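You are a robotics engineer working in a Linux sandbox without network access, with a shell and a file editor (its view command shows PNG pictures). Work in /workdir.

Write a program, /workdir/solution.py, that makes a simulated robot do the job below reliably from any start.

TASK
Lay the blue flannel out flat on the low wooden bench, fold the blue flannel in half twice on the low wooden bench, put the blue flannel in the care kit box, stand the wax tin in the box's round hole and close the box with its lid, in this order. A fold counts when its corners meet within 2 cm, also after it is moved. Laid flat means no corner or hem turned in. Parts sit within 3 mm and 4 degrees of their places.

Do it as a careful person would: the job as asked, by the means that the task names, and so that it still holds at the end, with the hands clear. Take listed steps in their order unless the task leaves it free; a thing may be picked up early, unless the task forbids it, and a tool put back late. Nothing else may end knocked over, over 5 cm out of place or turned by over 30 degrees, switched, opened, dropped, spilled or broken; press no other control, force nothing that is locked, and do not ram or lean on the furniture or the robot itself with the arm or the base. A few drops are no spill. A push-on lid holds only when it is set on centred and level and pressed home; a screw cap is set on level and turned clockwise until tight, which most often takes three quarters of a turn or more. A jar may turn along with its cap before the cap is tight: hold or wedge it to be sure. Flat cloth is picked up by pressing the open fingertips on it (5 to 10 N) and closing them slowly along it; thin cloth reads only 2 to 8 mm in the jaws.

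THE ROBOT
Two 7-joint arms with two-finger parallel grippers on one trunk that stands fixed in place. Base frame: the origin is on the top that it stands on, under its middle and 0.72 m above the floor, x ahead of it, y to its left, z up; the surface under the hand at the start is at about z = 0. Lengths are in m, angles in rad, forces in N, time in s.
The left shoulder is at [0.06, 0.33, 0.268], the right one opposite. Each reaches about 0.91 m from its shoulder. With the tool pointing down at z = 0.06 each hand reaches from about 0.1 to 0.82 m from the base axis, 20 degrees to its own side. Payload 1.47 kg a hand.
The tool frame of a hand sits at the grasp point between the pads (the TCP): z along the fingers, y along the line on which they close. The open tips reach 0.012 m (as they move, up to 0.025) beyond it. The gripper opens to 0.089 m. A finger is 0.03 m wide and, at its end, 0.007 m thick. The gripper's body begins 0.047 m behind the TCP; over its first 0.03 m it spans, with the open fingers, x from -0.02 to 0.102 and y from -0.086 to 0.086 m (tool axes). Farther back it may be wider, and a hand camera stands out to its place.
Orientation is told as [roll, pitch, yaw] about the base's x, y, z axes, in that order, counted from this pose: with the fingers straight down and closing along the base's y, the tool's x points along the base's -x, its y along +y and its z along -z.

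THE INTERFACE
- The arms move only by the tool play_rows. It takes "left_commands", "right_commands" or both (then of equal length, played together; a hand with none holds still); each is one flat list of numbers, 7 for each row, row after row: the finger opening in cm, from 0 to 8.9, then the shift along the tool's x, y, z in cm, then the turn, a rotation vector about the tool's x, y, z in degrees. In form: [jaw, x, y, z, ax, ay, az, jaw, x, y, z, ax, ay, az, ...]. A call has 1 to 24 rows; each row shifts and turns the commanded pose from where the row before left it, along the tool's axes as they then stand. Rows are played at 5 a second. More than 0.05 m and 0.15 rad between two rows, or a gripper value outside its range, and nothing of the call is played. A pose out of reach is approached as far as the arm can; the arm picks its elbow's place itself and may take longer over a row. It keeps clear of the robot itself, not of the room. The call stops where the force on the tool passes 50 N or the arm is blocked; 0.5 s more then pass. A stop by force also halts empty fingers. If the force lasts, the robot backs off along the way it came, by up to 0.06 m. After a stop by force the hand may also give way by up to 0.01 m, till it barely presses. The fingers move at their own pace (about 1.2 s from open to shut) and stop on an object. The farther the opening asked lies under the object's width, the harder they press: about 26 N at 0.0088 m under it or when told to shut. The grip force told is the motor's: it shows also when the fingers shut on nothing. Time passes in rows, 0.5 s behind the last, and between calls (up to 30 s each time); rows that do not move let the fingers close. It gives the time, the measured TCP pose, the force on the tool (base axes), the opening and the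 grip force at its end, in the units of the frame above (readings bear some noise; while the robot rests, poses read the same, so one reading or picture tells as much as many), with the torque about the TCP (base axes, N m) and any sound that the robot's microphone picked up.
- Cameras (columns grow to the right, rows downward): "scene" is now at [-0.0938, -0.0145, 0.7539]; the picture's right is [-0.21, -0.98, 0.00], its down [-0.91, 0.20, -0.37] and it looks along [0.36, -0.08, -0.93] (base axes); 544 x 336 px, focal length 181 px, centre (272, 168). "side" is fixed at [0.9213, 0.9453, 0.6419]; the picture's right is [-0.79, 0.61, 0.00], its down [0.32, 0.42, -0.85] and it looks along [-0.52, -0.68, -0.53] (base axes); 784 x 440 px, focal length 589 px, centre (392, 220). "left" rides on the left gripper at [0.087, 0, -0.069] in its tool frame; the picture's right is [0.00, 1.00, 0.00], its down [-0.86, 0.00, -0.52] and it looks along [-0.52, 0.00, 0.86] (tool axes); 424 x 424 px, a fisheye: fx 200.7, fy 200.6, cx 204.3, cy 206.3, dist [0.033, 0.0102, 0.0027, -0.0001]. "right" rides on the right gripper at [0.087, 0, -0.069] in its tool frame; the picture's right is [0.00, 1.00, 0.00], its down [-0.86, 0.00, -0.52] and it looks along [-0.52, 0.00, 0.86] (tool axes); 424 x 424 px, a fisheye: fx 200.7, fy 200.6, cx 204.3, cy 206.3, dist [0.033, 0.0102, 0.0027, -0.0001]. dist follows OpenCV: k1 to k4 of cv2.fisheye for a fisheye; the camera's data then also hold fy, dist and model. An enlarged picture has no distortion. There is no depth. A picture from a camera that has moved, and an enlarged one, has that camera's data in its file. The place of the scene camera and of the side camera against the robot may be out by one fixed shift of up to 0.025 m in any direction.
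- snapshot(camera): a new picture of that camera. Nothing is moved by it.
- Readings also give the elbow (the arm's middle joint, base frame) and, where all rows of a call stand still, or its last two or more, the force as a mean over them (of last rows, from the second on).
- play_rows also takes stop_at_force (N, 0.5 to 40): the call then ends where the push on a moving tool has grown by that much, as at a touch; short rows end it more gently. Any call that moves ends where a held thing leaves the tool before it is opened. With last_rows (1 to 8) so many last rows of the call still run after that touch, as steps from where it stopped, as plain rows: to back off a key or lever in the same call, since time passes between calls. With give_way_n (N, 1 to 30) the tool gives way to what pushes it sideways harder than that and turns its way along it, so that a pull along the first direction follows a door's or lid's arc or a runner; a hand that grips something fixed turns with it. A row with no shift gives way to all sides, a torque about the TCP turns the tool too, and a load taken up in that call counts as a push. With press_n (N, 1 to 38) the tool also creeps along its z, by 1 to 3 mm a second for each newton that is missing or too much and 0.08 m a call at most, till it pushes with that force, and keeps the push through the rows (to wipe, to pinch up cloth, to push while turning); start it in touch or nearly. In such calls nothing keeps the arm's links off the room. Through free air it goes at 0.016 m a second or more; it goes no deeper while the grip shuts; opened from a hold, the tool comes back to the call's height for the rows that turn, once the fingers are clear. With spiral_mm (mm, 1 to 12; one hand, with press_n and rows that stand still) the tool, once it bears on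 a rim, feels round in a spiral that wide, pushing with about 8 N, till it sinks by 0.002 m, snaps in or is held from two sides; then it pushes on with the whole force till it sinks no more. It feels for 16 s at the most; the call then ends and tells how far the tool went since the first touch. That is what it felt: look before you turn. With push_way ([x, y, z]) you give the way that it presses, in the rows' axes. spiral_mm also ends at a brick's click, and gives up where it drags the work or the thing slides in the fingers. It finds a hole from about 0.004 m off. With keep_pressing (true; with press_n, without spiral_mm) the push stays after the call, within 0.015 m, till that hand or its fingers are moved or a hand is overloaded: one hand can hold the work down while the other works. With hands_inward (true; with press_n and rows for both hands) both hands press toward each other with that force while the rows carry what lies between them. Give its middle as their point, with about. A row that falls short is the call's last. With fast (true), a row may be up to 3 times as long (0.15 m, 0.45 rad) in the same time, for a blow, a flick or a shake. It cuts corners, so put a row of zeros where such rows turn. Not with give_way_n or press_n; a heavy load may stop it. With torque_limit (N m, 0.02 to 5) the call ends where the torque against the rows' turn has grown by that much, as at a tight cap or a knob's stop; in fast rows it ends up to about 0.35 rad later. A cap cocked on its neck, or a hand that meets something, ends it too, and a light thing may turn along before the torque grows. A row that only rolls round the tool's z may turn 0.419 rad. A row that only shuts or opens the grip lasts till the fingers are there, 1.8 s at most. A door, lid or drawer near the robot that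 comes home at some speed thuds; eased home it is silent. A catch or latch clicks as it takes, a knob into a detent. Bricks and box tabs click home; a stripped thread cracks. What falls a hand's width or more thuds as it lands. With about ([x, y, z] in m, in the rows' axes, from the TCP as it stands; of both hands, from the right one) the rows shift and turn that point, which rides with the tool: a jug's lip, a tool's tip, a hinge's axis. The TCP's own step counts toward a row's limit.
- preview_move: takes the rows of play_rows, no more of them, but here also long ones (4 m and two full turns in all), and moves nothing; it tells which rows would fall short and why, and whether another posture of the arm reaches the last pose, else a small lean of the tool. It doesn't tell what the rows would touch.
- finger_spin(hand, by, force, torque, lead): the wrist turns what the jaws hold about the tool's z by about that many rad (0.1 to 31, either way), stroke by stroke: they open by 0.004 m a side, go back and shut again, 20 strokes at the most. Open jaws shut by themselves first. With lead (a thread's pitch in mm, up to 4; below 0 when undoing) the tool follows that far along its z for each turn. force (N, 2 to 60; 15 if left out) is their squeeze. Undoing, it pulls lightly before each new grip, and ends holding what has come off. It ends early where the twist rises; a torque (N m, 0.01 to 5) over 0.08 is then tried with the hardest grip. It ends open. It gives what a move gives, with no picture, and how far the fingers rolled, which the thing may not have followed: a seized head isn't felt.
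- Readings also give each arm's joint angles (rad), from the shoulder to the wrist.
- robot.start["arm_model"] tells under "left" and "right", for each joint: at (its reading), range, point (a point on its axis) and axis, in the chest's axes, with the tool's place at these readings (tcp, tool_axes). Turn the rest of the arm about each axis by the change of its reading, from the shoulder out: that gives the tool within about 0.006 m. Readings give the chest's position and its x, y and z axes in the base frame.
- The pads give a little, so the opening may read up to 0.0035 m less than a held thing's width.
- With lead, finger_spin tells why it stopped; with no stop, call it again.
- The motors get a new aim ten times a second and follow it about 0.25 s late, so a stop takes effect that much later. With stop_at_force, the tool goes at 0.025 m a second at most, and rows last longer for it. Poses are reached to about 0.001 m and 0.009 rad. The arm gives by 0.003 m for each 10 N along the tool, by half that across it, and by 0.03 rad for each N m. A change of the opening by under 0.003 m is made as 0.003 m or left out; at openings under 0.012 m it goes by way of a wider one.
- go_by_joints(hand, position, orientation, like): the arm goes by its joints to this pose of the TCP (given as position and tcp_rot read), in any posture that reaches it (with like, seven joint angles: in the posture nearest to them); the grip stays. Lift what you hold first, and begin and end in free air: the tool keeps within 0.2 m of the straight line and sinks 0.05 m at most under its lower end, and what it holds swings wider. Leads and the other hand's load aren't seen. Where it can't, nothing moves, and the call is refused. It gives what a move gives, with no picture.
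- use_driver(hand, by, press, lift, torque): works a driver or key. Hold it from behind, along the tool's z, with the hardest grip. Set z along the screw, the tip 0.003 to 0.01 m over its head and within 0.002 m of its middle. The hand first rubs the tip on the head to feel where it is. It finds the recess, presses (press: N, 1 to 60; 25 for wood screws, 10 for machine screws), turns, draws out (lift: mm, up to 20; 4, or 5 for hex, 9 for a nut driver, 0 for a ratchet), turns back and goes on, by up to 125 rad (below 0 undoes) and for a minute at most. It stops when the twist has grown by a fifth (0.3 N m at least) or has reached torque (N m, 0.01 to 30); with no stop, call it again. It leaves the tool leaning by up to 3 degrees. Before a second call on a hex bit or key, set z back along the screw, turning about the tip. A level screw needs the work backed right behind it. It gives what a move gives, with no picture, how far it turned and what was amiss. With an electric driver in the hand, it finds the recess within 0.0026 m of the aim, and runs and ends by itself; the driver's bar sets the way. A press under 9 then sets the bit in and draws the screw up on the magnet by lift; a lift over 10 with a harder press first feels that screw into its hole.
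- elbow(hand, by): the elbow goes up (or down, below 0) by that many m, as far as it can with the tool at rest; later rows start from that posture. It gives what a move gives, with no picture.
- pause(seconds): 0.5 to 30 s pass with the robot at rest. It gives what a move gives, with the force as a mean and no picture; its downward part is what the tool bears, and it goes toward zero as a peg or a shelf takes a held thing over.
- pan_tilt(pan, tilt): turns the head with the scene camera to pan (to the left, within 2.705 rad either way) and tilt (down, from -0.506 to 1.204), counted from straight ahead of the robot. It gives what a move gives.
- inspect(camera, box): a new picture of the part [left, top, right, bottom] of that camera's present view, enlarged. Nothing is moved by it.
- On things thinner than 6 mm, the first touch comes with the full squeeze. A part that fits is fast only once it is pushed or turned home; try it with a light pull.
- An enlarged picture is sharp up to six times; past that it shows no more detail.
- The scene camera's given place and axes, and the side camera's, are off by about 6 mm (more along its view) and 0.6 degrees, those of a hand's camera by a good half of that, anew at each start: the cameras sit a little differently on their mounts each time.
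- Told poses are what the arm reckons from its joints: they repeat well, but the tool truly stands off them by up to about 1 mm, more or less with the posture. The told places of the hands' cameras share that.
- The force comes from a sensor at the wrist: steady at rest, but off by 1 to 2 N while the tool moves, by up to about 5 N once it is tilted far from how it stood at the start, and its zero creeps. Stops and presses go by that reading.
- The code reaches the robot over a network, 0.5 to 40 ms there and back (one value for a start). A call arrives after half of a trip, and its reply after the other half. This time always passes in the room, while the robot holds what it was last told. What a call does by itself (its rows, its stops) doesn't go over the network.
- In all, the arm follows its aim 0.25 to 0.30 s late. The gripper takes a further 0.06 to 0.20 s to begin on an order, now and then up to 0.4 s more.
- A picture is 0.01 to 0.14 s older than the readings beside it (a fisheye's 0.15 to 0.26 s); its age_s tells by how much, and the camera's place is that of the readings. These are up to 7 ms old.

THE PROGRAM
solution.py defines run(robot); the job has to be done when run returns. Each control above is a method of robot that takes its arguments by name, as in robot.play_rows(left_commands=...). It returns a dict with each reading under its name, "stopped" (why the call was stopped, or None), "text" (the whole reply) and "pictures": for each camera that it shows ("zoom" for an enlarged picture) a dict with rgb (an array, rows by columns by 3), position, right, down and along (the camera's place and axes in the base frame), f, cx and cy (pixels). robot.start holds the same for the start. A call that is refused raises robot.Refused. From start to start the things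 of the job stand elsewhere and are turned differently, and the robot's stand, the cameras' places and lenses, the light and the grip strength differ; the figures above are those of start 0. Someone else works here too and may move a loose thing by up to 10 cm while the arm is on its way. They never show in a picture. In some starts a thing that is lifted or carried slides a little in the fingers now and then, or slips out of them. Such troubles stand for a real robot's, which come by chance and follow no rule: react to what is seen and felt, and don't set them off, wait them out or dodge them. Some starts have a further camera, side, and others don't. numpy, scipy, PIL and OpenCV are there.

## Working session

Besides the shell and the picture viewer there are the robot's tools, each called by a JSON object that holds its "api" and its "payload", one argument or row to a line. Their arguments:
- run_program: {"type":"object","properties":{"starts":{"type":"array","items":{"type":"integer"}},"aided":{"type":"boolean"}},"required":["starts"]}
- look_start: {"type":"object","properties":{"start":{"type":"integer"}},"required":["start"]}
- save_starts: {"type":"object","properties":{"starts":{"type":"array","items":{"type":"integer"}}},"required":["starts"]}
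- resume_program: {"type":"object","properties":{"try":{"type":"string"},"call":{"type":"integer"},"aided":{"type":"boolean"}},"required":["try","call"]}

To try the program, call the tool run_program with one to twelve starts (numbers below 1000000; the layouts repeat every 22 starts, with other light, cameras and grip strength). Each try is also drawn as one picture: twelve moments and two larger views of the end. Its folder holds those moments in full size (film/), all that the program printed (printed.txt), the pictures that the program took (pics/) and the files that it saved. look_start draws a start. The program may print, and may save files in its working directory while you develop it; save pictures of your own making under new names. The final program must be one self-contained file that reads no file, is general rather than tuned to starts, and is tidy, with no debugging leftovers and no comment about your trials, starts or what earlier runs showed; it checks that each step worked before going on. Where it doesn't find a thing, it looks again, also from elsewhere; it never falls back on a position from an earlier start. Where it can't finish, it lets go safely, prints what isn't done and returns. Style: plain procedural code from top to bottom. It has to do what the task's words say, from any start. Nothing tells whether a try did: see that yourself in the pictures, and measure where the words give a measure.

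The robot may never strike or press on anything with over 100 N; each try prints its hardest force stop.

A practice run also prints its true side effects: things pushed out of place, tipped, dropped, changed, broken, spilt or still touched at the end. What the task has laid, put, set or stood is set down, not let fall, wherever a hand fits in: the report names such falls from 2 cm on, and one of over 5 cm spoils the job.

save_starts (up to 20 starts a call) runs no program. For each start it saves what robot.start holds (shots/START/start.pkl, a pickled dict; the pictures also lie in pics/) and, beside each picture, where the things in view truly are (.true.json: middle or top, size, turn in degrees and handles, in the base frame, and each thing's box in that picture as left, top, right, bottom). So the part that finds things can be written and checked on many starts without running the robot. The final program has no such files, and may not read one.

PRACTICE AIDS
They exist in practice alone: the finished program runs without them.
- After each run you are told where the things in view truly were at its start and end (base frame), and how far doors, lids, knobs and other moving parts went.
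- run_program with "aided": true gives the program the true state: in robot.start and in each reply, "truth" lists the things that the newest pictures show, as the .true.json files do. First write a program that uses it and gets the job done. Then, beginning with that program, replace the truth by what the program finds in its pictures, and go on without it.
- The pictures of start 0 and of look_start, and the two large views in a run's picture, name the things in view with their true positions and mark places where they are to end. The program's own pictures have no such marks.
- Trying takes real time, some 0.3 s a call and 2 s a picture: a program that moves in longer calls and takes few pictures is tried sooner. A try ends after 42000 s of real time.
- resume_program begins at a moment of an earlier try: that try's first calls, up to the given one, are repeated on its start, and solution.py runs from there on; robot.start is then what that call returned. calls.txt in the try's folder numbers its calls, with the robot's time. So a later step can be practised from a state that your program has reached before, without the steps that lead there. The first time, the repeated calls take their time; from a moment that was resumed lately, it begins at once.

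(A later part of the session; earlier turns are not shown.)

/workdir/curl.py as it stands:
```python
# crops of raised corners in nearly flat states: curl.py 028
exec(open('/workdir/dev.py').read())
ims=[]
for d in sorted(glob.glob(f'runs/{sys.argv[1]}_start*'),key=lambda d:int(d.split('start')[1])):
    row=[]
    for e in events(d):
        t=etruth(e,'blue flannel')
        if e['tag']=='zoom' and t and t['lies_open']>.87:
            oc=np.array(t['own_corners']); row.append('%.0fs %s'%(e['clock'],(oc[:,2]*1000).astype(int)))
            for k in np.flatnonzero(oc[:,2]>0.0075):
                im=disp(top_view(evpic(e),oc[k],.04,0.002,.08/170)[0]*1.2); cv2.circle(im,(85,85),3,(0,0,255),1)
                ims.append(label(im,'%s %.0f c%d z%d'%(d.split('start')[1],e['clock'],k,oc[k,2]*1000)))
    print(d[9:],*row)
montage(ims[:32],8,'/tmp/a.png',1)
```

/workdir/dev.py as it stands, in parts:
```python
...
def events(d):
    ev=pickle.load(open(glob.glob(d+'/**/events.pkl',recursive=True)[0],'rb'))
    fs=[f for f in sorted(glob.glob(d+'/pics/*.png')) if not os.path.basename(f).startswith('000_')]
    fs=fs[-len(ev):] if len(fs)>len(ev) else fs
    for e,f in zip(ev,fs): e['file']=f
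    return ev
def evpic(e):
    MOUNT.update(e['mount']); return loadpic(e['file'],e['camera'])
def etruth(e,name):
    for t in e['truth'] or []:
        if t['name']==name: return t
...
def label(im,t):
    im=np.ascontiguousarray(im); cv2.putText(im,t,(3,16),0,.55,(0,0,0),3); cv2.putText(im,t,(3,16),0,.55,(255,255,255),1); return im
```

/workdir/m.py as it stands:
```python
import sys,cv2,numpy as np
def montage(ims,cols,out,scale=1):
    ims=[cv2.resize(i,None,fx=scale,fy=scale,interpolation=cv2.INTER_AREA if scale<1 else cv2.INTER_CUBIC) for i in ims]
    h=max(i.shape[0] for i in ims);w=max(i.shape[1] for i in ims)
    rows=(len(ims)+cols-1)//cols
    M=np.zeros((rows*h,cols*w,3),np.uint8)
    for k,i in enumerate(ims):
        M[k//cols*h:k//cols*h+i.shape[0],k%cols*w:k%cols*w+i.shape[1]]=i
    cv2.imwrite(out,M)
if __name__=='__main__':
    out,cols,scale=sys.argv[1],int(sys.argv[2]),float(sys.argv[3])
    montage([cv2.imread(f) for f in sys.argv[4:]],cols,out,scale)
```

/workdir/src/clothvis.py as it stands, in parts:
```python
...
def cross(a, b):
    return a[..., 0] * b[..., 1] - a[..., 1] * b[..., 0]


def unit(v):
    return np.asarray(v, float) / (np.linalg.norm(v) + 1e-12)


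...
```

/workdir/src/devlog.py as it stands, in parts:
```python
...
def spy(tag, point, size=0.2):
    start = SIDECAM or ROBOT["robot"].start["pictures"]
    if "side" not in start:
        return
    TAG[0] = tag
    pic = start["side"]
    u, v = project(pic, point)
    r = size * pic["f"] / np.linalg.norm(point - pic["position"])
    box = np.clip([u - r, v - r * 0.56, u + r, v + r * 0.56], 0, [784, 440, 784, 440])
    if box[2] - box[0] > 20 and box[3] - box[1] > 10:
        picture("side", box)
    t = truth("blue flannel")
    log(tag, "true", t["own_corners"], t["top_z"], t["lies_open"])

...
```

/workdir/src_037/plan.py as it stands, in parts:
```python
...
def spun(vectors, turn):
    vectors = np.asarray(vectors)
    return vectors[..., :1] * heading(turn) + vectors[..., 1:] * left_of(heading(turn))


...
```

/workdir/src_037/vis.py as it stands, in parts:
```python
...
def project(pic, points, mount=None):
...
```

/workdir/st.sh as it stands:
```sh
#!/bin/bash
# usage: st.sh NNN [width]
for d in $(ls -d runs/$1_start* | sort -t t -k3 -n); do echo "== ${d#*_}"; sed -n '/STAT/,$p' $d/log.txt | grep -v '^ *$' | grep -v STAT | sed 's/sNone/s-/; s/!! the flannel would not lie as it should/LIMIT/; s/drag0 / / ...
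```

View /tmp/a.png

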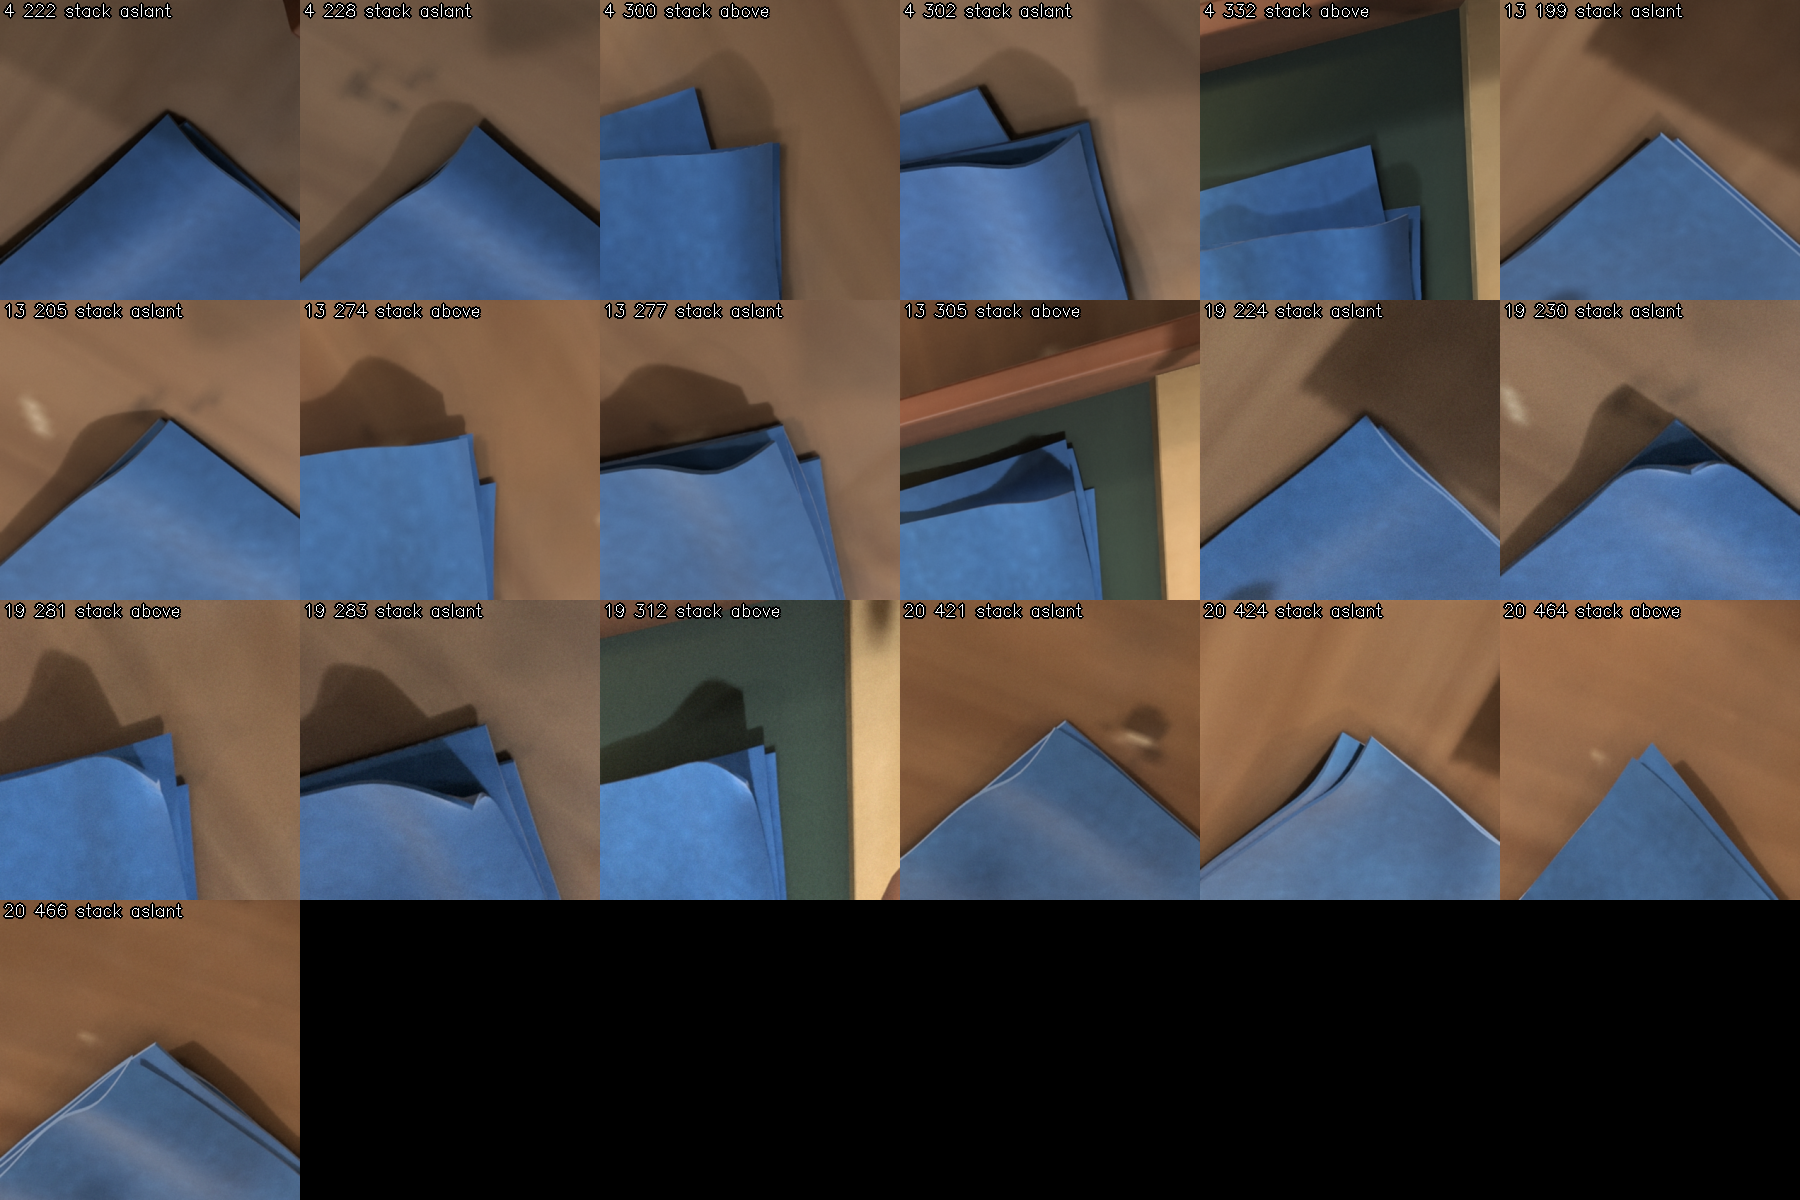

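```bash
cd /workdir; cat folderr.py; python3 folderr.py 029 030 031 032 033 037 038 2>&1 | cut -c1-200; for r in 031 032 033 037; do echo "#### $r"; ./st.sh $r 260 | grep -A3 -E '^==|s1 a' | grep -E '^==|s1 a|^   g' ; done
```

```text
# signed errors of first folds: folderr.py 028
exec(open('/workdir/dev.py').read())
import re,ast
for d in sorted(glob.glob(f'runs/{sys.argv[1]}_start*'),key=lambda d:int(d.split('start')[1])):
    flat=None
    for l in open(d+'/log.txt'):
        m=re.search(r'seen (\w+) true (\[\[.*\]\])',l)
        if not m: continue
        oc=np.array(ast.literal_eval(m[2]))
        if flat is not None:
            pairs=min(([(0,1),(3,2)],[(0,3),(1,2)]),key=lambda ps:sum(np.linalg.norm(oc[a]-oc[b]) for a,b in ps))
            if max(np.linalg.norm(oc[a]-oc[b]) for a,b in pairs)<.05:
                if sum(oc[a,2]-oc[b,2] for a,b in pairs)<0: pairs=[(b,a) for a,b in pairs]
                along=unit(oc[pairs[0][0],:2]-oc[pairs[1][0],:2]); n=left_of(along)
                ev=[e for e in events(d) if abs(e['clock']-float(l[1:7]))<.3 and etruth(e,'blue flannel')]
                c=np.array(etruth(ev[-1],'blue flannel')['centre'][:2]); n*=np.sign(n@(oc[:,:2].mean(0)-c))
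                print(d[9:],l[1:7],'top beyond bottom',[round(1000*(oc[a,:2]-oc[b,:2])@n) for a,b in pairs],'outward',[round(s*1000*(oc[a,:2]-oc[b,:2])@along) for s,(a,b) in zip((1,-1),pairs)],'z',[(int(oc[a,2]*1000),int(oc[b,2]*1000)) for a,b in pairs],'flat z',(flat[:,2]*1000).astype(int))
        flat=oc if m[1]=='0' else None
start0  214.4 top beyond bottom [-1, 4] outward [-13, 5] z [(11, 1), (1, 1)] flat z [7 1 1 8]
start4  224.0 top beyond bottom [1, 13] outward [-3, 8] z [(2, 1), (2, 1)] flat z [1 2 1 1]
start6  185.6 top beyond bottom [2, 7] outward [-4, 2] z [(6, 1), (1, 1)] flat z [2 2 1 3]
#### 031
== start4
#### 032
== start0
== start1
== start2
== start3
== start4
== start5
 193s s1 a0.52 [1 2] o0.52 z9: hem l open80 way-2 turn-38 tip0.55 tq-0.31/0.14 tq-0.18/0.06 l78.7/r69.1 sym150,-141,-141,149 !! the fingers got a poor bite 
 242s s1 a0.50 [2 2] o0.50 z14: hem l open50 way-1 turn-38 tip0.55 tq-0.01/0.16 tq-0.07/0.14 l9.9/r3.8 sym124,-131,-126,123 !! the fingers got a poor bite 
 282s s1 a0.50 [3 5] o0.50 z14: hem l open65 way-0 turn-38 tip0.55 tq-0.14/0.15 tq-0.05/0.13 l6.4/r9.0 sym115,-120,-116,112 !! the fingers got a poor bite 
== start6
== start7
== start8
== start9
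== start10
== start11
#### 033
== start0
 205s s1 a0.52 [ 8 46] o0.51 z23: hem l way4 turn-22 tip0.55 
   g1 l2.9/r3.5 sym127,-126,-131,132 
   g3 r3.5 l2.6 sym126,-130,-132,131 
   g0 l3.5/r2.9 sym124,-127,-130,132 
== start1
 224s s1 a0.52 [ 9 12] o0.52 z10: hem l 
   g4 r3.5 l3.5 sym87,-178,-180,68 u45 
   g5 r4.5 l11.2 sym167,-91,-92,154 u-45 
   g6 l2.9/r2.6 sym46,-238,-242,13 u90 
== start2
 189s s1 a0.52 [ 5 11] o0.51 z14: hem l way-1 turn-38 tip0.55 
   g3 r3.2 l3.5 sym139,-137,-136,128 l2.8/r3.2 
== start3
 247s s1 a0.52 [10 12] o0.49 z15: hem l 
   g3 r4.0 l2.9 sym101,-191,-175,85 u45 
   g4 r3.6 l10.8 sym180,-107,-79,171 u-45 
   g5 r10.8 l2.9 sym221,-69,-39,211 u-90 LIMIT
== start4
 172s s1 a0.52 [6 8] o0.52 z11: hem l way8 turn-30 tip0.55 
   g0 l2.3/r4.3 sym143,-129,-135,133 
   g3 r4.1 l3.2 sym139,-131,-133,130 
   g1 l2.9/r4.1 sym139,-131,-132,131 
== start5
 171s s1 a0.51 [ 6 13] o0.51 z8: hem l 
   g2 l11.5/r4.5 sym88,-172,-179,75 u45 
   g3 r11.5 l4.8 sym180,-97,-92,169 u-45 
   g4 r3.8 l4.5 sym205,-56,-45,194 u-90 
== start6
 218s s1 a0.51 [8 9] o0.51 z12: hem l way-8 turn-45 tip0.55 
   g1 l6.0/r4.5 sym133,-132,-135,123 l4.0/r4.0 
== start7
 184s s1 a0.53 [7 9] o0.52 z11: hem l 
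   g1 l4.0/r2.6 sym94,-172,-178,82 u45 
   g2 l11.6/r9.9 sym183,-75,-80,173 u-45 
   g3 r5.0 l2.3 sym70,-213,-218,32 u90 
== start8
== start9
 173s s1 a0.51 [ 7 10] o0.51 z10: hem l 
   g0 l2.3/r4.9 sym99,-171,-175,83 u45 
   g1 l5.2/r3.5 sym187,-70,-74,176 u-45 
   g2 l11.3/r0.0 sym226,-28,-26,215 u-90 
== start10
== start11
#### 037
== start0
 178s s1 a0.52 [6 8] o0.51 z12: hem l way5 turn-22 tip0.55 
   g60 l11.2/r2.9 sym126,-130,-133,117 
   g70 l10.9/r9.9 sym118,-119,-123,109 
   g80 l10.9/r11.5 sym113,-115,-119,104 !! the fingers got a poor bite 
== start1
 191s s1 a0.52 [3 4] o0.52 z7: hem l way0 turn-38 tip0.55 
   g70 l10.2/r12.2 sym113,-122,-124,111 
   g80 l10.9/r12.2 sym111,-120,-120,106 
   g60 l11.2/r4.5 sym122,-127,-128,117 !! the fingers got a poor bite 
 332s s1 a0.51 [ 4 13] o0.52 z12: (l2* r0) l3.5 r2.9 span275 LIMIT
== start2
== start3
 324s s1 a0.51 [25 34] o0.49 z19: hem l way-4 turn-45 tip0.55 
   g60 l10.8/r10.0 sym126,-102,-133,105 
   g70 l4.0/r4.8 sym118,-96,-125,95 l4.0/r4.3 
== start4
 168s s1 a0.52 [3 4] o0.51 z10: hem l way12 turn-22 tip0.55 
   g70 l4.9/r6.7 sym124,-115,-117,116 l4.3/r6.7 
== start5
 221s s1 a0.51 [4 7] o0.51 z9: hem l way15 turn-22 tip0.55 
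   g80 l4.8/r4.8 sym106,-117,-113,105 l4.8/r4.5 
== start6
== start7
 220s s1 a0.53 [3 7] o0.52 z10: hem l way13 turn-22 tip0.55 
   g70 l4.0/r4.3 sym117,-127,-132,106 l4.0/r4.0 
== start8
 204s s1 a0.51 [ 7 24] o0.51 z15: hem l way15 turn-22 tip0.55 
   g80 l10.8/r6.8 sym113,-116,-119,95 
   g60 l10.4/r6.0 sym125,-125,-127,107 
   g70 l12.4/r12.4 sym122,-118,-121,102 !! the fingers got a poor bite 
== start9
== start10
 309s s1 a0.51 [4 6] o0.51 z14: hem l way7 turn-22 tip0.55 
   g70 l4.8/r4.4 sym123,-116,-119,115 l4.8/r4.0 
== start11
 210s s1 a0.51 [ 5 11] o0.51 z15: hem l way12 turn-15 tip0.55 
   g80 l7.5/r10.5 sym106,-120,-122,99 
   g60 l11.5/r4.0 sym123,-133,-135,113 
   g70 l4.0/r11.5 sym116,-126,-130,103 l4.0/r11.5 sed: can't read runs/031_start4/log.txt: No such file or directory
```

```bash
cd /workdir; cat /tmp/j.py; python3 /tmp/j.py 038_13:150:260 038_12:200:250 038_4:220:290 038_19:220:270
```

```text
exec(open('/workdir/dev.py').read())
ims=[]
for spec in sys.argv[1:]:
    d,t0,t1=spec.split(':'); d='runs/'+d.replace('_','_start')
    for e in events(d):
        if float(t0)<=e['clock']<=float(t1) and e['tag']=='gathered':
            im=cv2.imread(e['file']); h,w=im.shape[:2]
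            im=im[int(.14*h):int(.52*h),int(.33*w):int(.55*w)]
            im=cv2.resize(im,None,fx=3,fy=3,interpolation=cv2.INTER_CUBIC).astype(float)
            im=np.clip(255*(im/110.)**0.6,0,255).astype(np.uint8)
            ims.append(label(im,'%s %.0f'%(d[14:],e['clock'])))
print(h,w)
n=7; rows=[np.hstack(ims[k:k+n]) for k in range(0,len(ims),n)]; W=max(r.shape[1] for r in rows)
cv2.imwrite('/tmp/a.png',np.vstack([np.pad(r,((0,0),(0,W-r.shape[1]),(0,0))) for r in rows]))
424 424
```

View /tmp/a.png

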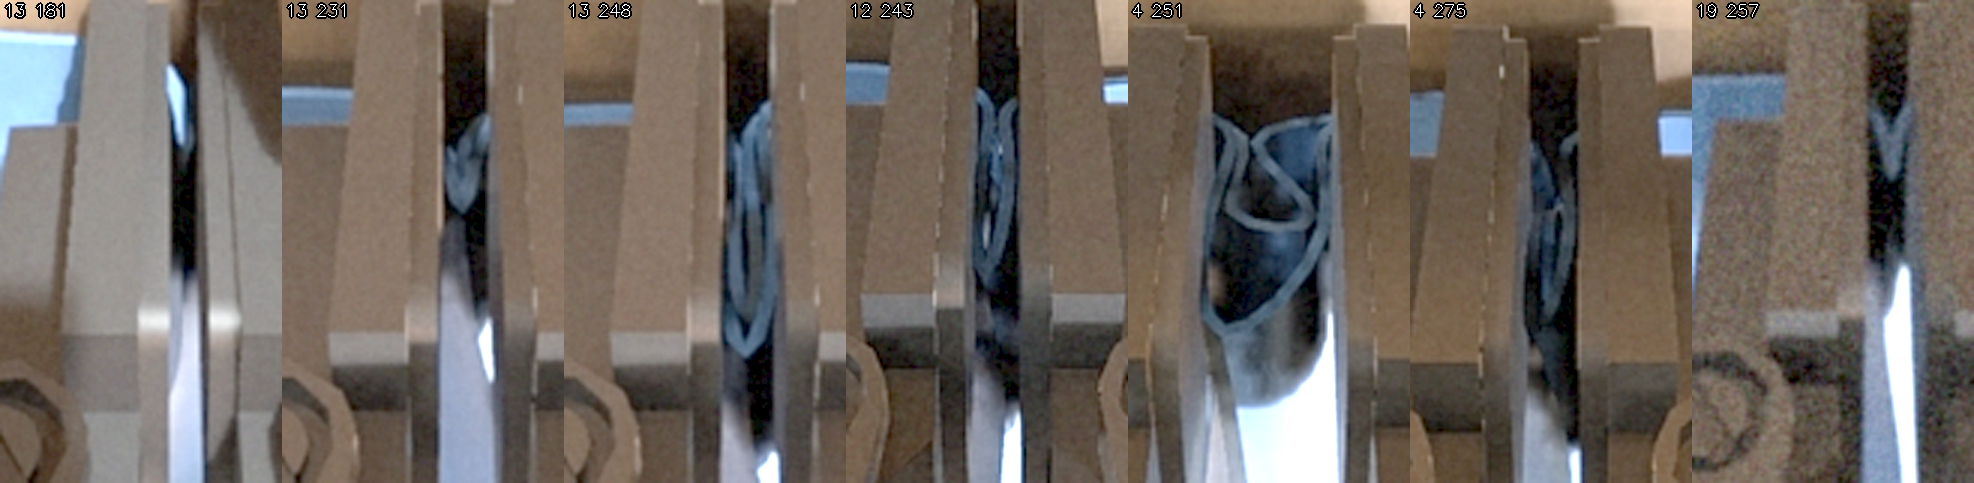

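```bash
cd /workdir; cat > cz.py <<'E'
"""cz.py corners NNN_S:t0:t1... : top-view crops round true corners in 'zoom' pictures (one row per run and corner)"""
exec(open('/workdir/dev.py').read())
rows=[]
for spec in sys.argv[2:]:
    d,t0,t1=spec.split(':'); d='runs/'+d.replace('_','_start')
    for k in map(int,sys.argv[1]):
        ims=[]
        for e in events(d):
            t=etruth(e,'blue flannel')
            if float(t0)<=e['clock']<=float(t1) and e['tag']=='zoom' and t:
                oc=np.array(t['own_corners']); pic=evpic(e)
                a=unit(oc[(k+1)%4,:2]-oc[k,:2]); b=unit(oc[k-1,:2]-oc[k,:2]); m=unit(a+b); s=np.sign(cross(a,b))
                a=spun(m,-s*np.pi/4); b=spun(m,s*np.pi/4)
                u,v=np.meshgrid(np.linspace(-.02,.06,190),np.linspace(-.02,.06,190))
                P=np.concatenate([oc[k,:2]+u[...,None]*a+v[...,None]*b,np.full(u.shape+(1,),.002)],-1)
                uv=project(pic,P.reshape(-1,3)).reshape(190,190,2).astype(np.float32)
                im=cv2.remap(pic['rgb'][...,::-1].copy(),uv[...,0],uv[...,1],cv2.INTER_CUBIC)
                im=np.clip(im*(200./np.percentile(im,99)),0,255).astype(np.uint8)
                ims.append(label(im,'%s c%d %.0f z%.0f'%(d[14:],k,e['clock'],oc[k,2]*1000)))
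        if ims: rows.append(np.hstack(ims))
W=1900; out=[]; cur=None
for r in rows:
    r=r[:,:W]
    if cur is not None and cur.shape[1]+r.shape[1]+10<=W: cur=np.hstack([cur,np.zeros((190,10,3),np.uint8),r])
    else:
        if cur is not None: out.append(cur)
        cur=r
out.append(cur)
cv2.imwrite('/tmp/a.png',np.vstack([np.pad(r,((0,0),(0,W-r.shape[1]),(0,0))) for r in out]))
E
python3 cz.py 3 038_17:80:160 038_19:90:190 038_20:100:380 038_4:90:180 038_12:100:175 038_13:90:160 038_14:95:185 038_18:85:160 038_21:90:180
```

```text
(no output)
```

View /tmp/a.png

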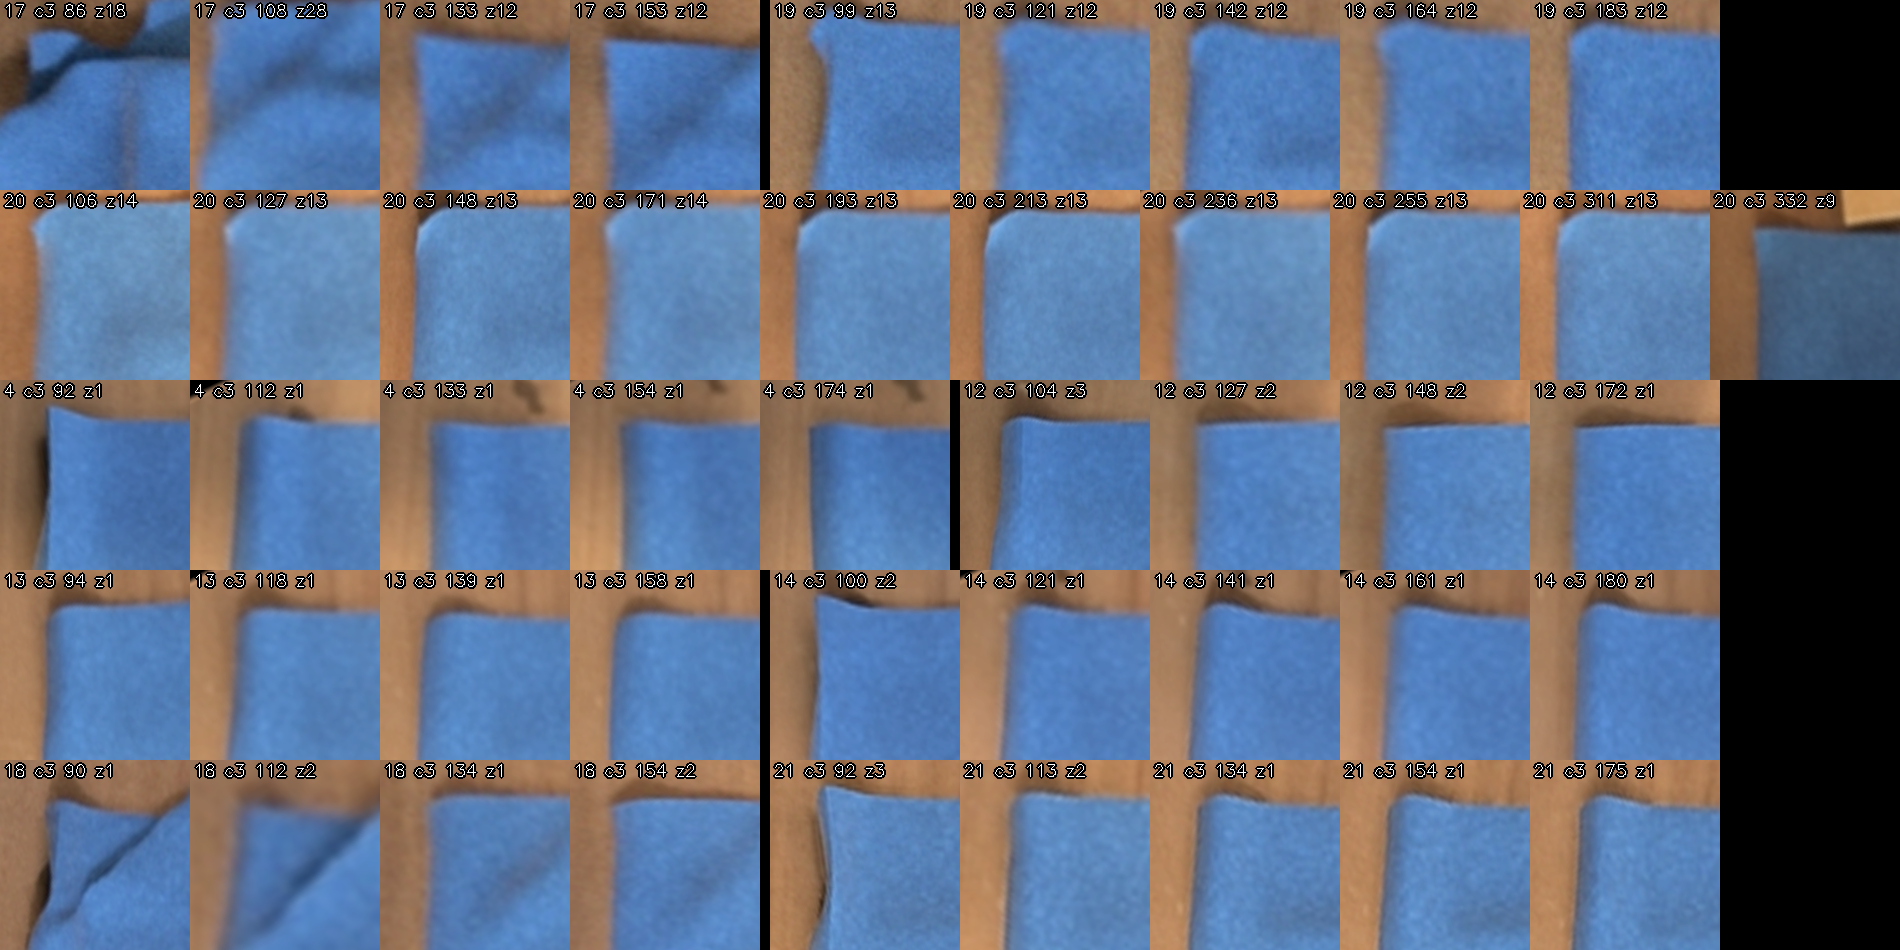

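```bash
cd /workdir; head -3 curl.py gripv.py inhand.py strokez.py | cut -c1-220; cat gripv.py | cut -c1-260; grep -n -m12 -E 'bite|pair|second|corners' runs/038_start19/log.txt | cut -c1-330; grep -n 'play_rows' runs/038_start19/moves.txt | sed -n 8,30p | cut -c1-200
```

```text
==> curl.py <==
# crops of raised corners in nearly flat states: curl.py 028
exec(open('/workdir/dev.py').read())
ims=[]

==> gripv.py <==
"""gripv.py cols spec... : the last close view before each bite, with the fingers drawn"""
exec(open('/workdir/dev.py').read())
import re

==> inhand.py <==
# where the held corners sit in the fingers: inhand.py 028
exec(open('/workdir/dev.py').read())
for d in sorted(glob.glob(f'runs/{sys.argv[1]}_start*'),key=lambda d:int(d.split('start')[1])):

==> strokez.py <==
exec(open('/workdir/dev.py').read())
import re,ast
for n in sys.argv[1:]:
"""gripv.py cols spec... : the last close view before each bite, with the fingers drawn"""
exec(open('/workdir/dev.py').read())
import re
ims=[]
for spec in sys.argv[2:]:
    d,t0,t1=spec.split(':'); d='runs/'+d.replace('_','_start'); ev=events(d); groups={}
    for l in open(d+'/log.txt'):
        m=re.match(r'\[ *([\d.]+) +\d+\] bite (\w+) \[([^\]]*)\].* w ([\d.]+)',l)
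        if m and float(t0)<=float(m[1])<=float(t1):
            E=[k for k,e in enumerate(ev) if e['tag']=='close' and e['clock']<float(m[1])]
            groups.setdefault(E[-2],[]).append((m[2],np.array(m[3].split(),float),float(m[4])))
    for k,G in groups.items():
        e=ev[k]; t=etruth(e,'blue flannel'); oc=np.array(t['own_corners']); c=np.mean([g[1][:2] for g in G],0)*.6+.4*np.array(t['centre'][:2]); half=.14
        im=top_view(evpic(e),c,half,.003,.0006)[0]; im=disp(255*(im/np.percentile(im,99.5)).clip(0,1))
        for j,p in enumerate(oc): q=dpx(c,half,p,.0006); cv2.circle(im,q,3,(0,0,255),-1); cv2.putText(im,'%d:%d'%(j,p[2]*1000),(q[0]+4,q[1]),0,.5,(0,255,255),1)
        for h,p,w in G:
            for s in(1,-1):
                R=rectangle(p[:2]+s*.0235*left_of(heading(p[3])),p[3],(.03,.007)); cv2.polylines(im,[np.array([dpx(c,half,r,.0006) for r in R])],True,(0,255,0),1)
        ims.append(label(im,'%s %.0f '%(d[5:8]+d[14:],e['clock'])+' '.join('%s%.1f'%(g[0][0],g[2]*1000) for g in G)))
montage(ims,int(sys.argv[1]),'/tmp/a.png',1)
14:[  42.8   152] corners [('3', array([0.3022, 0.0838]), np.float64(0.0)), ('2', array([0.4726, 0.1828]), np.float64(0.1)), ('0', array([0.3383, 0.016 ]), np.float64(1.3)), ('x', array([0.4574, 0.1173]), np.float64(4.6)), ('x', array([0.3529, 0.2025]), np.float64(6.5)), ('x', array([ 0.3868, -0.0307]), np.float64(8.1)), ('1', a
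16:[  58.4   284] bite left [ 0.4572  0.1745  0.0011 -3.5472 -0.0066 -0.0026  0.    ] F [-0.9, -1.2, 7.5] w 0.0027 10.3 q [0.354, 0.243, 0.016, 2.416, 0.003, 0.48, -0.04]
17:[  76.5   545] bite right [ 0.3182  0.0974  0.0013 -1.683   0.0082 -0.008   0.    ] F [0.3, -0.3, 6.7] w 0.0027 10.8 q [1.004, 0.415, 0.026, 2.14, -0.024, 0.574, -0.41]
46:[ 205.8  1525] bite left [ 0.4728  0.2262  0.0013 -2.383  -0.0014  0.0015  0.    ] F [0.3, 0.1, 7.5] w 0.0027 5.3 q [0.239, 0.243, 0.007, 2.414, -0.002, 0.487, 1.005]
47:[ 205.8  1525] bite right [ 0.2731  0.0375  0.0013 -2.381  -0.0043 -0.0013  0.    ] F [-0.8, -0.4, 6.3] w 0.0027 9.1 q [1.009, 0.241, 0.035, 2.414, -0.024, 0.489, 0.304]
53:[ 209.4  1587] bite left [ 0.4174  0.2833  0.1507 -2.515   0.0101  0.0048  0.    ] F [0.0, 0.0, -0.1] w 0.0027 5.6 q [0.197, -0.298, -0.059, 2.503, -0.031, 0.942, 0.785]
54:[ 209.4  1587] bite right [ 0.1965  0.1206  0.1504 -2.513  -0.0036 -0.0001  0.    ] F [-0.4, 0.1, -0.2] w 0.0027 9.2 q [1.087, 0.066, 0.194, 2.122, -0.017, 0.958, 0.661]
75:[ 256.6  2027] bite left [ 0.3521  0.1444  0.0024 -0.951   0.0016  0.0012  0.    ] F [-0.5, 0.3, 6.7] w 0.0044 8.1 q [0.234, 0.042, 0.326, 2.697, -0.038, 0.407, 2.786]
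76:[ 256.6  2027] bite right [ 0.4257  0.0408  0.0046 -4.0886  0.1992  0.1494  0.    ] F [-1.0, -0.2, 7.2] w 0.0032 28.1 q [0.503, 0.48, 0.215, 2.054, 0.262, 0.621, 1.428]
82:[ 260.6  2113] bite left [ 0.2685  0.0421  0.151  -1.337  -0.0007  0.0029  0.    ] F [0.3, -1.5, 0.3] w 0.004 7.3 q [0.452, -0.36, 0.471, 2.519, 0.199, 0.956, 2.585]
83:[ 260.6  2113] bite right [ 0.2976 -0.0855  0.15   -4.486   0.2475  0.066   0.    ] F [-0.6, 2.0, -0.2] w 0.0032 27.7 q [0.457, -0.468, 0.195, 2.672, 0.428, 0.88, 1.716]
91:[ 295.6  2383] bite left [ 0.4744  0.0283  0.005  -4.4595 -0.0257  0.0636  0.    ] F [2.4, 1.1, 9.7] w 0.008 20.4 q [0.552, 0.468, 0.061, 2.028, 0.047, 0.686, -0.749]
17:29.8 play_rows l [ 0.382  0.139  0.296 -4.448] [ 0.53 -0.36  0.    2.13  0.    1.37 -0.77] 0.0888 0.1 r [ 0.332 -0.517  0.2   -1.255] [-0.5  -0.48 -0.09  2.5  -0.05  1.12 -2.44] 0.0888 0.1
19:34.9 play_rows l [ 0.321  0.084  0.252 -1.626] [ 0.72 -0.4   0.04  2.3   0.01  1.25  2.26] 0.0888 0.1 r [ 0.332 -0.516  0.2   -1.255] [-0.5  -0.48 -0.09  2.5  -0.05  1.12 -2.44] 0.0888 0.0
21:37.5 play_rows l [ 0.375  0.022  0.212 -2.574] [ 0.8  -0.1  -0.03  2.12  0.    1.12  1.34] 0.0888 0.0 r [ 0.332 -0.517  0.2   -1.255] [-0.5  -0.48 -0.09  2.5  -0.05  1.12 -2.44] 0.0888 0.1
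23:40.5 play_rows l [ 0.352  0.174  0.212 -3.52 ] [ 0.48 -0.48  0.01  2.47  0.01  1.15  0.1 ] 0.0888 0.0 r [ 0.332 -0.516  0.2   -1.255] [-0.5  -0.48 -0.09  2.5  -0.05  1.12 -2.44] 0.0888 0.0
25:42.8 play_rows l [ 0.322  0.09   0.252 -4.473] [ 0.72 -0.42  0.02  2.31  0.    1.25 -0.59] 0.0888 0.0 r [ 0.332 -0.517  0.2   -1.255] [-0.5  -0.48 -0.09  2.5  -0.05  1.12 -2.44] 0.0888 0.2
27:46.4 play_rows l [ 0.456  0.175  0.05  -3.548] [ 0.46  0.12 -0.09  2.4   0.02  0.63 -0.05] 0.0399 0.0 r [ 0.332 -0.516  0.2   -1.255] [-0.5  -0.48 -0.09  2.5  -0.05  1.12 -2.44] 0.0888 0.1
28:48.6 play_rows l [ 0.456  0.176  0.007 -3.543] [ 0.36  0.22  0.01  2.42 -0.01  0.5  -0.02] 0.0399 0.1 r [ 0.332 -0.516  0.2   -1.255] [-0.5  -0.48 -0.09  2.5  -0.05  1.12 -2.44] 0.0888 0.0
29:56.2 play_rows l [ 0.457  0.175  0.001 -3.547] [ 0.35  0.24  0.02  2.42  0.    0.48 -0.04] 0.0027 10.2 r [ 0.332 -0.517  0.2   -1.255] [-0.5  -0.48 -0.09  2.5  -0.05  1.12 -2.44] 0.0888 0.1
32:59.6 play_rows l [ 0.454  0.177  0.008 -3.546] [ 0.36  0.22  0.01  2.42 -0.01  0.5  -0.03] 0.0027 10.3 r [ 0.332 -0.517  0.2   -1.255] [-0.5  -0.48 -0.09  2.5  -0.05  1.12 -2.44] 0.0888 0.1
34:64.1 play_rows l [ 0.454  0.177  0.008 -3.546] [ 0.36  0.22  0.01  2.42 -0.01  0.5  -0.03] 0.0027 10.6 r [ 0.317  0.095  0.05  -1.681] [ 0.97  0.31  0.06  2.13 -0.04  0.71 -0.41] 0.0399 0.0
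35:66.3 play_rows l [ 0.454  0.177  0.008 -3.546] [ 0.36  0.22  0.01  2.42 -0.01  0.5  -0.03] 0.0027 10.1 r [ 0.317  0.095  0.008 -1.681] [ 1.    0.4   0.03  2.13 -0.01  0.61 -0.42] 0.0399 0.1
36:74.3 play_rows l [ 0.454  0.177  0.008 -3.546] [ 0.36  0.22  0.01  2.42 -0.01  0.5  -0.03] 0.0027 10.0 r [ 0.318  0.097  0.001 -1.685] [ 1.    0.42  0.03  2.14 -0.02  0.57 -0.41] 0.0027 11.0
39:78.1 play_rows l [ 0.448  0.172  0.12  -3.548] [ 0.36 -0.05  0.03  2.36  0.    0.84 -0.02] 0.0027 10.1 r [ 0.323  0.098  0.116 -1.683] [ 0.97  0.21  0.05  2.04 -0.01  0.9  -0.43] 0.0027 10.9
40:80.8 play_rows l [ 0.597  0.038  0.275 -2.363] [ 0.5   0.5   0.01  1.16 -0.01  1.48  1.28] 0.0027 10.0 r [ 0.442 -0.116  0.274 -2.358] [ 0.69 -0.14 -0.17  1.99 -0.02  1.29 -0.26] 0.0027 11.2
41:81.6 play_rows l [ 0.603  0.046  0.275 -2.354] [0.48 0.52 0.   1.14 0.   1.49 1.27] 0.0027 9.8 r [ 0.435 -0.123  0.275 -2.356] [ 0.69 -0.18 -0.17  2.02 -0.04  1.3  -0.25] 0.0027 11.0
42:82.3 play_rows l [ 0.607  0.05   0.275 -2.354] [0.47 0.52 0.   1.13 0.   1.49 1.26] 0.0027 10.7 r [ 0.431 -0.127  0.275 -2.355] [ 0.68 -0.19 -0.17  2.04 -0.03  1.29 -0.26] 0.0027 11.0
43:83.1 play_rows l [ 0.611  0.052  0.275 -2.354] [ 0.47  0.53  0.    1.12 -0.    1.5   1.26] 0.0027 10.2 r [ 0.428 -0.131  0.276 -2.355] [ 0.68 -0.21 -0.17  2.05 -0.03  1.3  -0.26] 0.0027 11.0
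44:83.8 play_rows l [ 0.612  0.055  0.275 -2.354] [ 0.47  0.53 -0.    1.12 -0.    1.5   1.25] 0.0027 9.7 r [ 0.425 -0.131  0.275 -2.355] [ 0.68 -0.22 -0.16  2.06 -0.04  1.3  -0.25] 0.0027 11.2
45:84.6 play_rows l [ 0.614  0.055  0.275 -2.365] [0.46 0.54 0.   1.1  0.01 1.5  1.23] 0.0027 10.0 r [ 0.424 -0.134  0.275 -2.354] [ 0.68 -0.23 -0.17  2.07 -0.04  1.3  -0.26] 0.0027 11.2
46:88.6 play_rows l [ 0.358  0.312  0.008 -2.349] [ 0.23 -0.12 -0.18  2.86 -0.06  0.39  0.9 ] 0.0027 9.7 r [ 0.17   0.12   0.008 -2.36 ] [ 1.09  0.33  0.23  2.27 -0.14  0.56  0.65] 0.0027 10.8
47:91.2 play_rows l [ 0.359  0.311  0.001 -2.349] [ 0.23 -0.09 -0.18  2.86 -0.05  0.36  0.89] 0.0397 0.1 r [ 0.169  0.12   0.001 -2.358] [ 1.1   0.34  0.23  2.27 -0.15  0.54  0.66] 0.0399 0.2
48:92.9 play_rows l [ 0.359  0.312  0.1   -2.349] [ 0.2  -0.44 -0.15  2.78 -0.09  0.8   0.92] 0.0397 0.0 r [ 0.169  0.12   0.1   -2.358] [ 1.05  0.12  0.28  2.22 -0.04  0.81  0.58] 0.0399 0.1
51:99.2 play_rows l [ 0.335  0.094  0.296 -2.346] [ 0.68 -0.4   0.03  2.16  0.01  1.38  1.5 ] 0.0888 0.0 r [ 0.333 -0.516  0.2   -2.36 ] [-0.57 -0.48 -0.03  2.5  -0.01  1.12 -1.37] 0.0399 0.0
```

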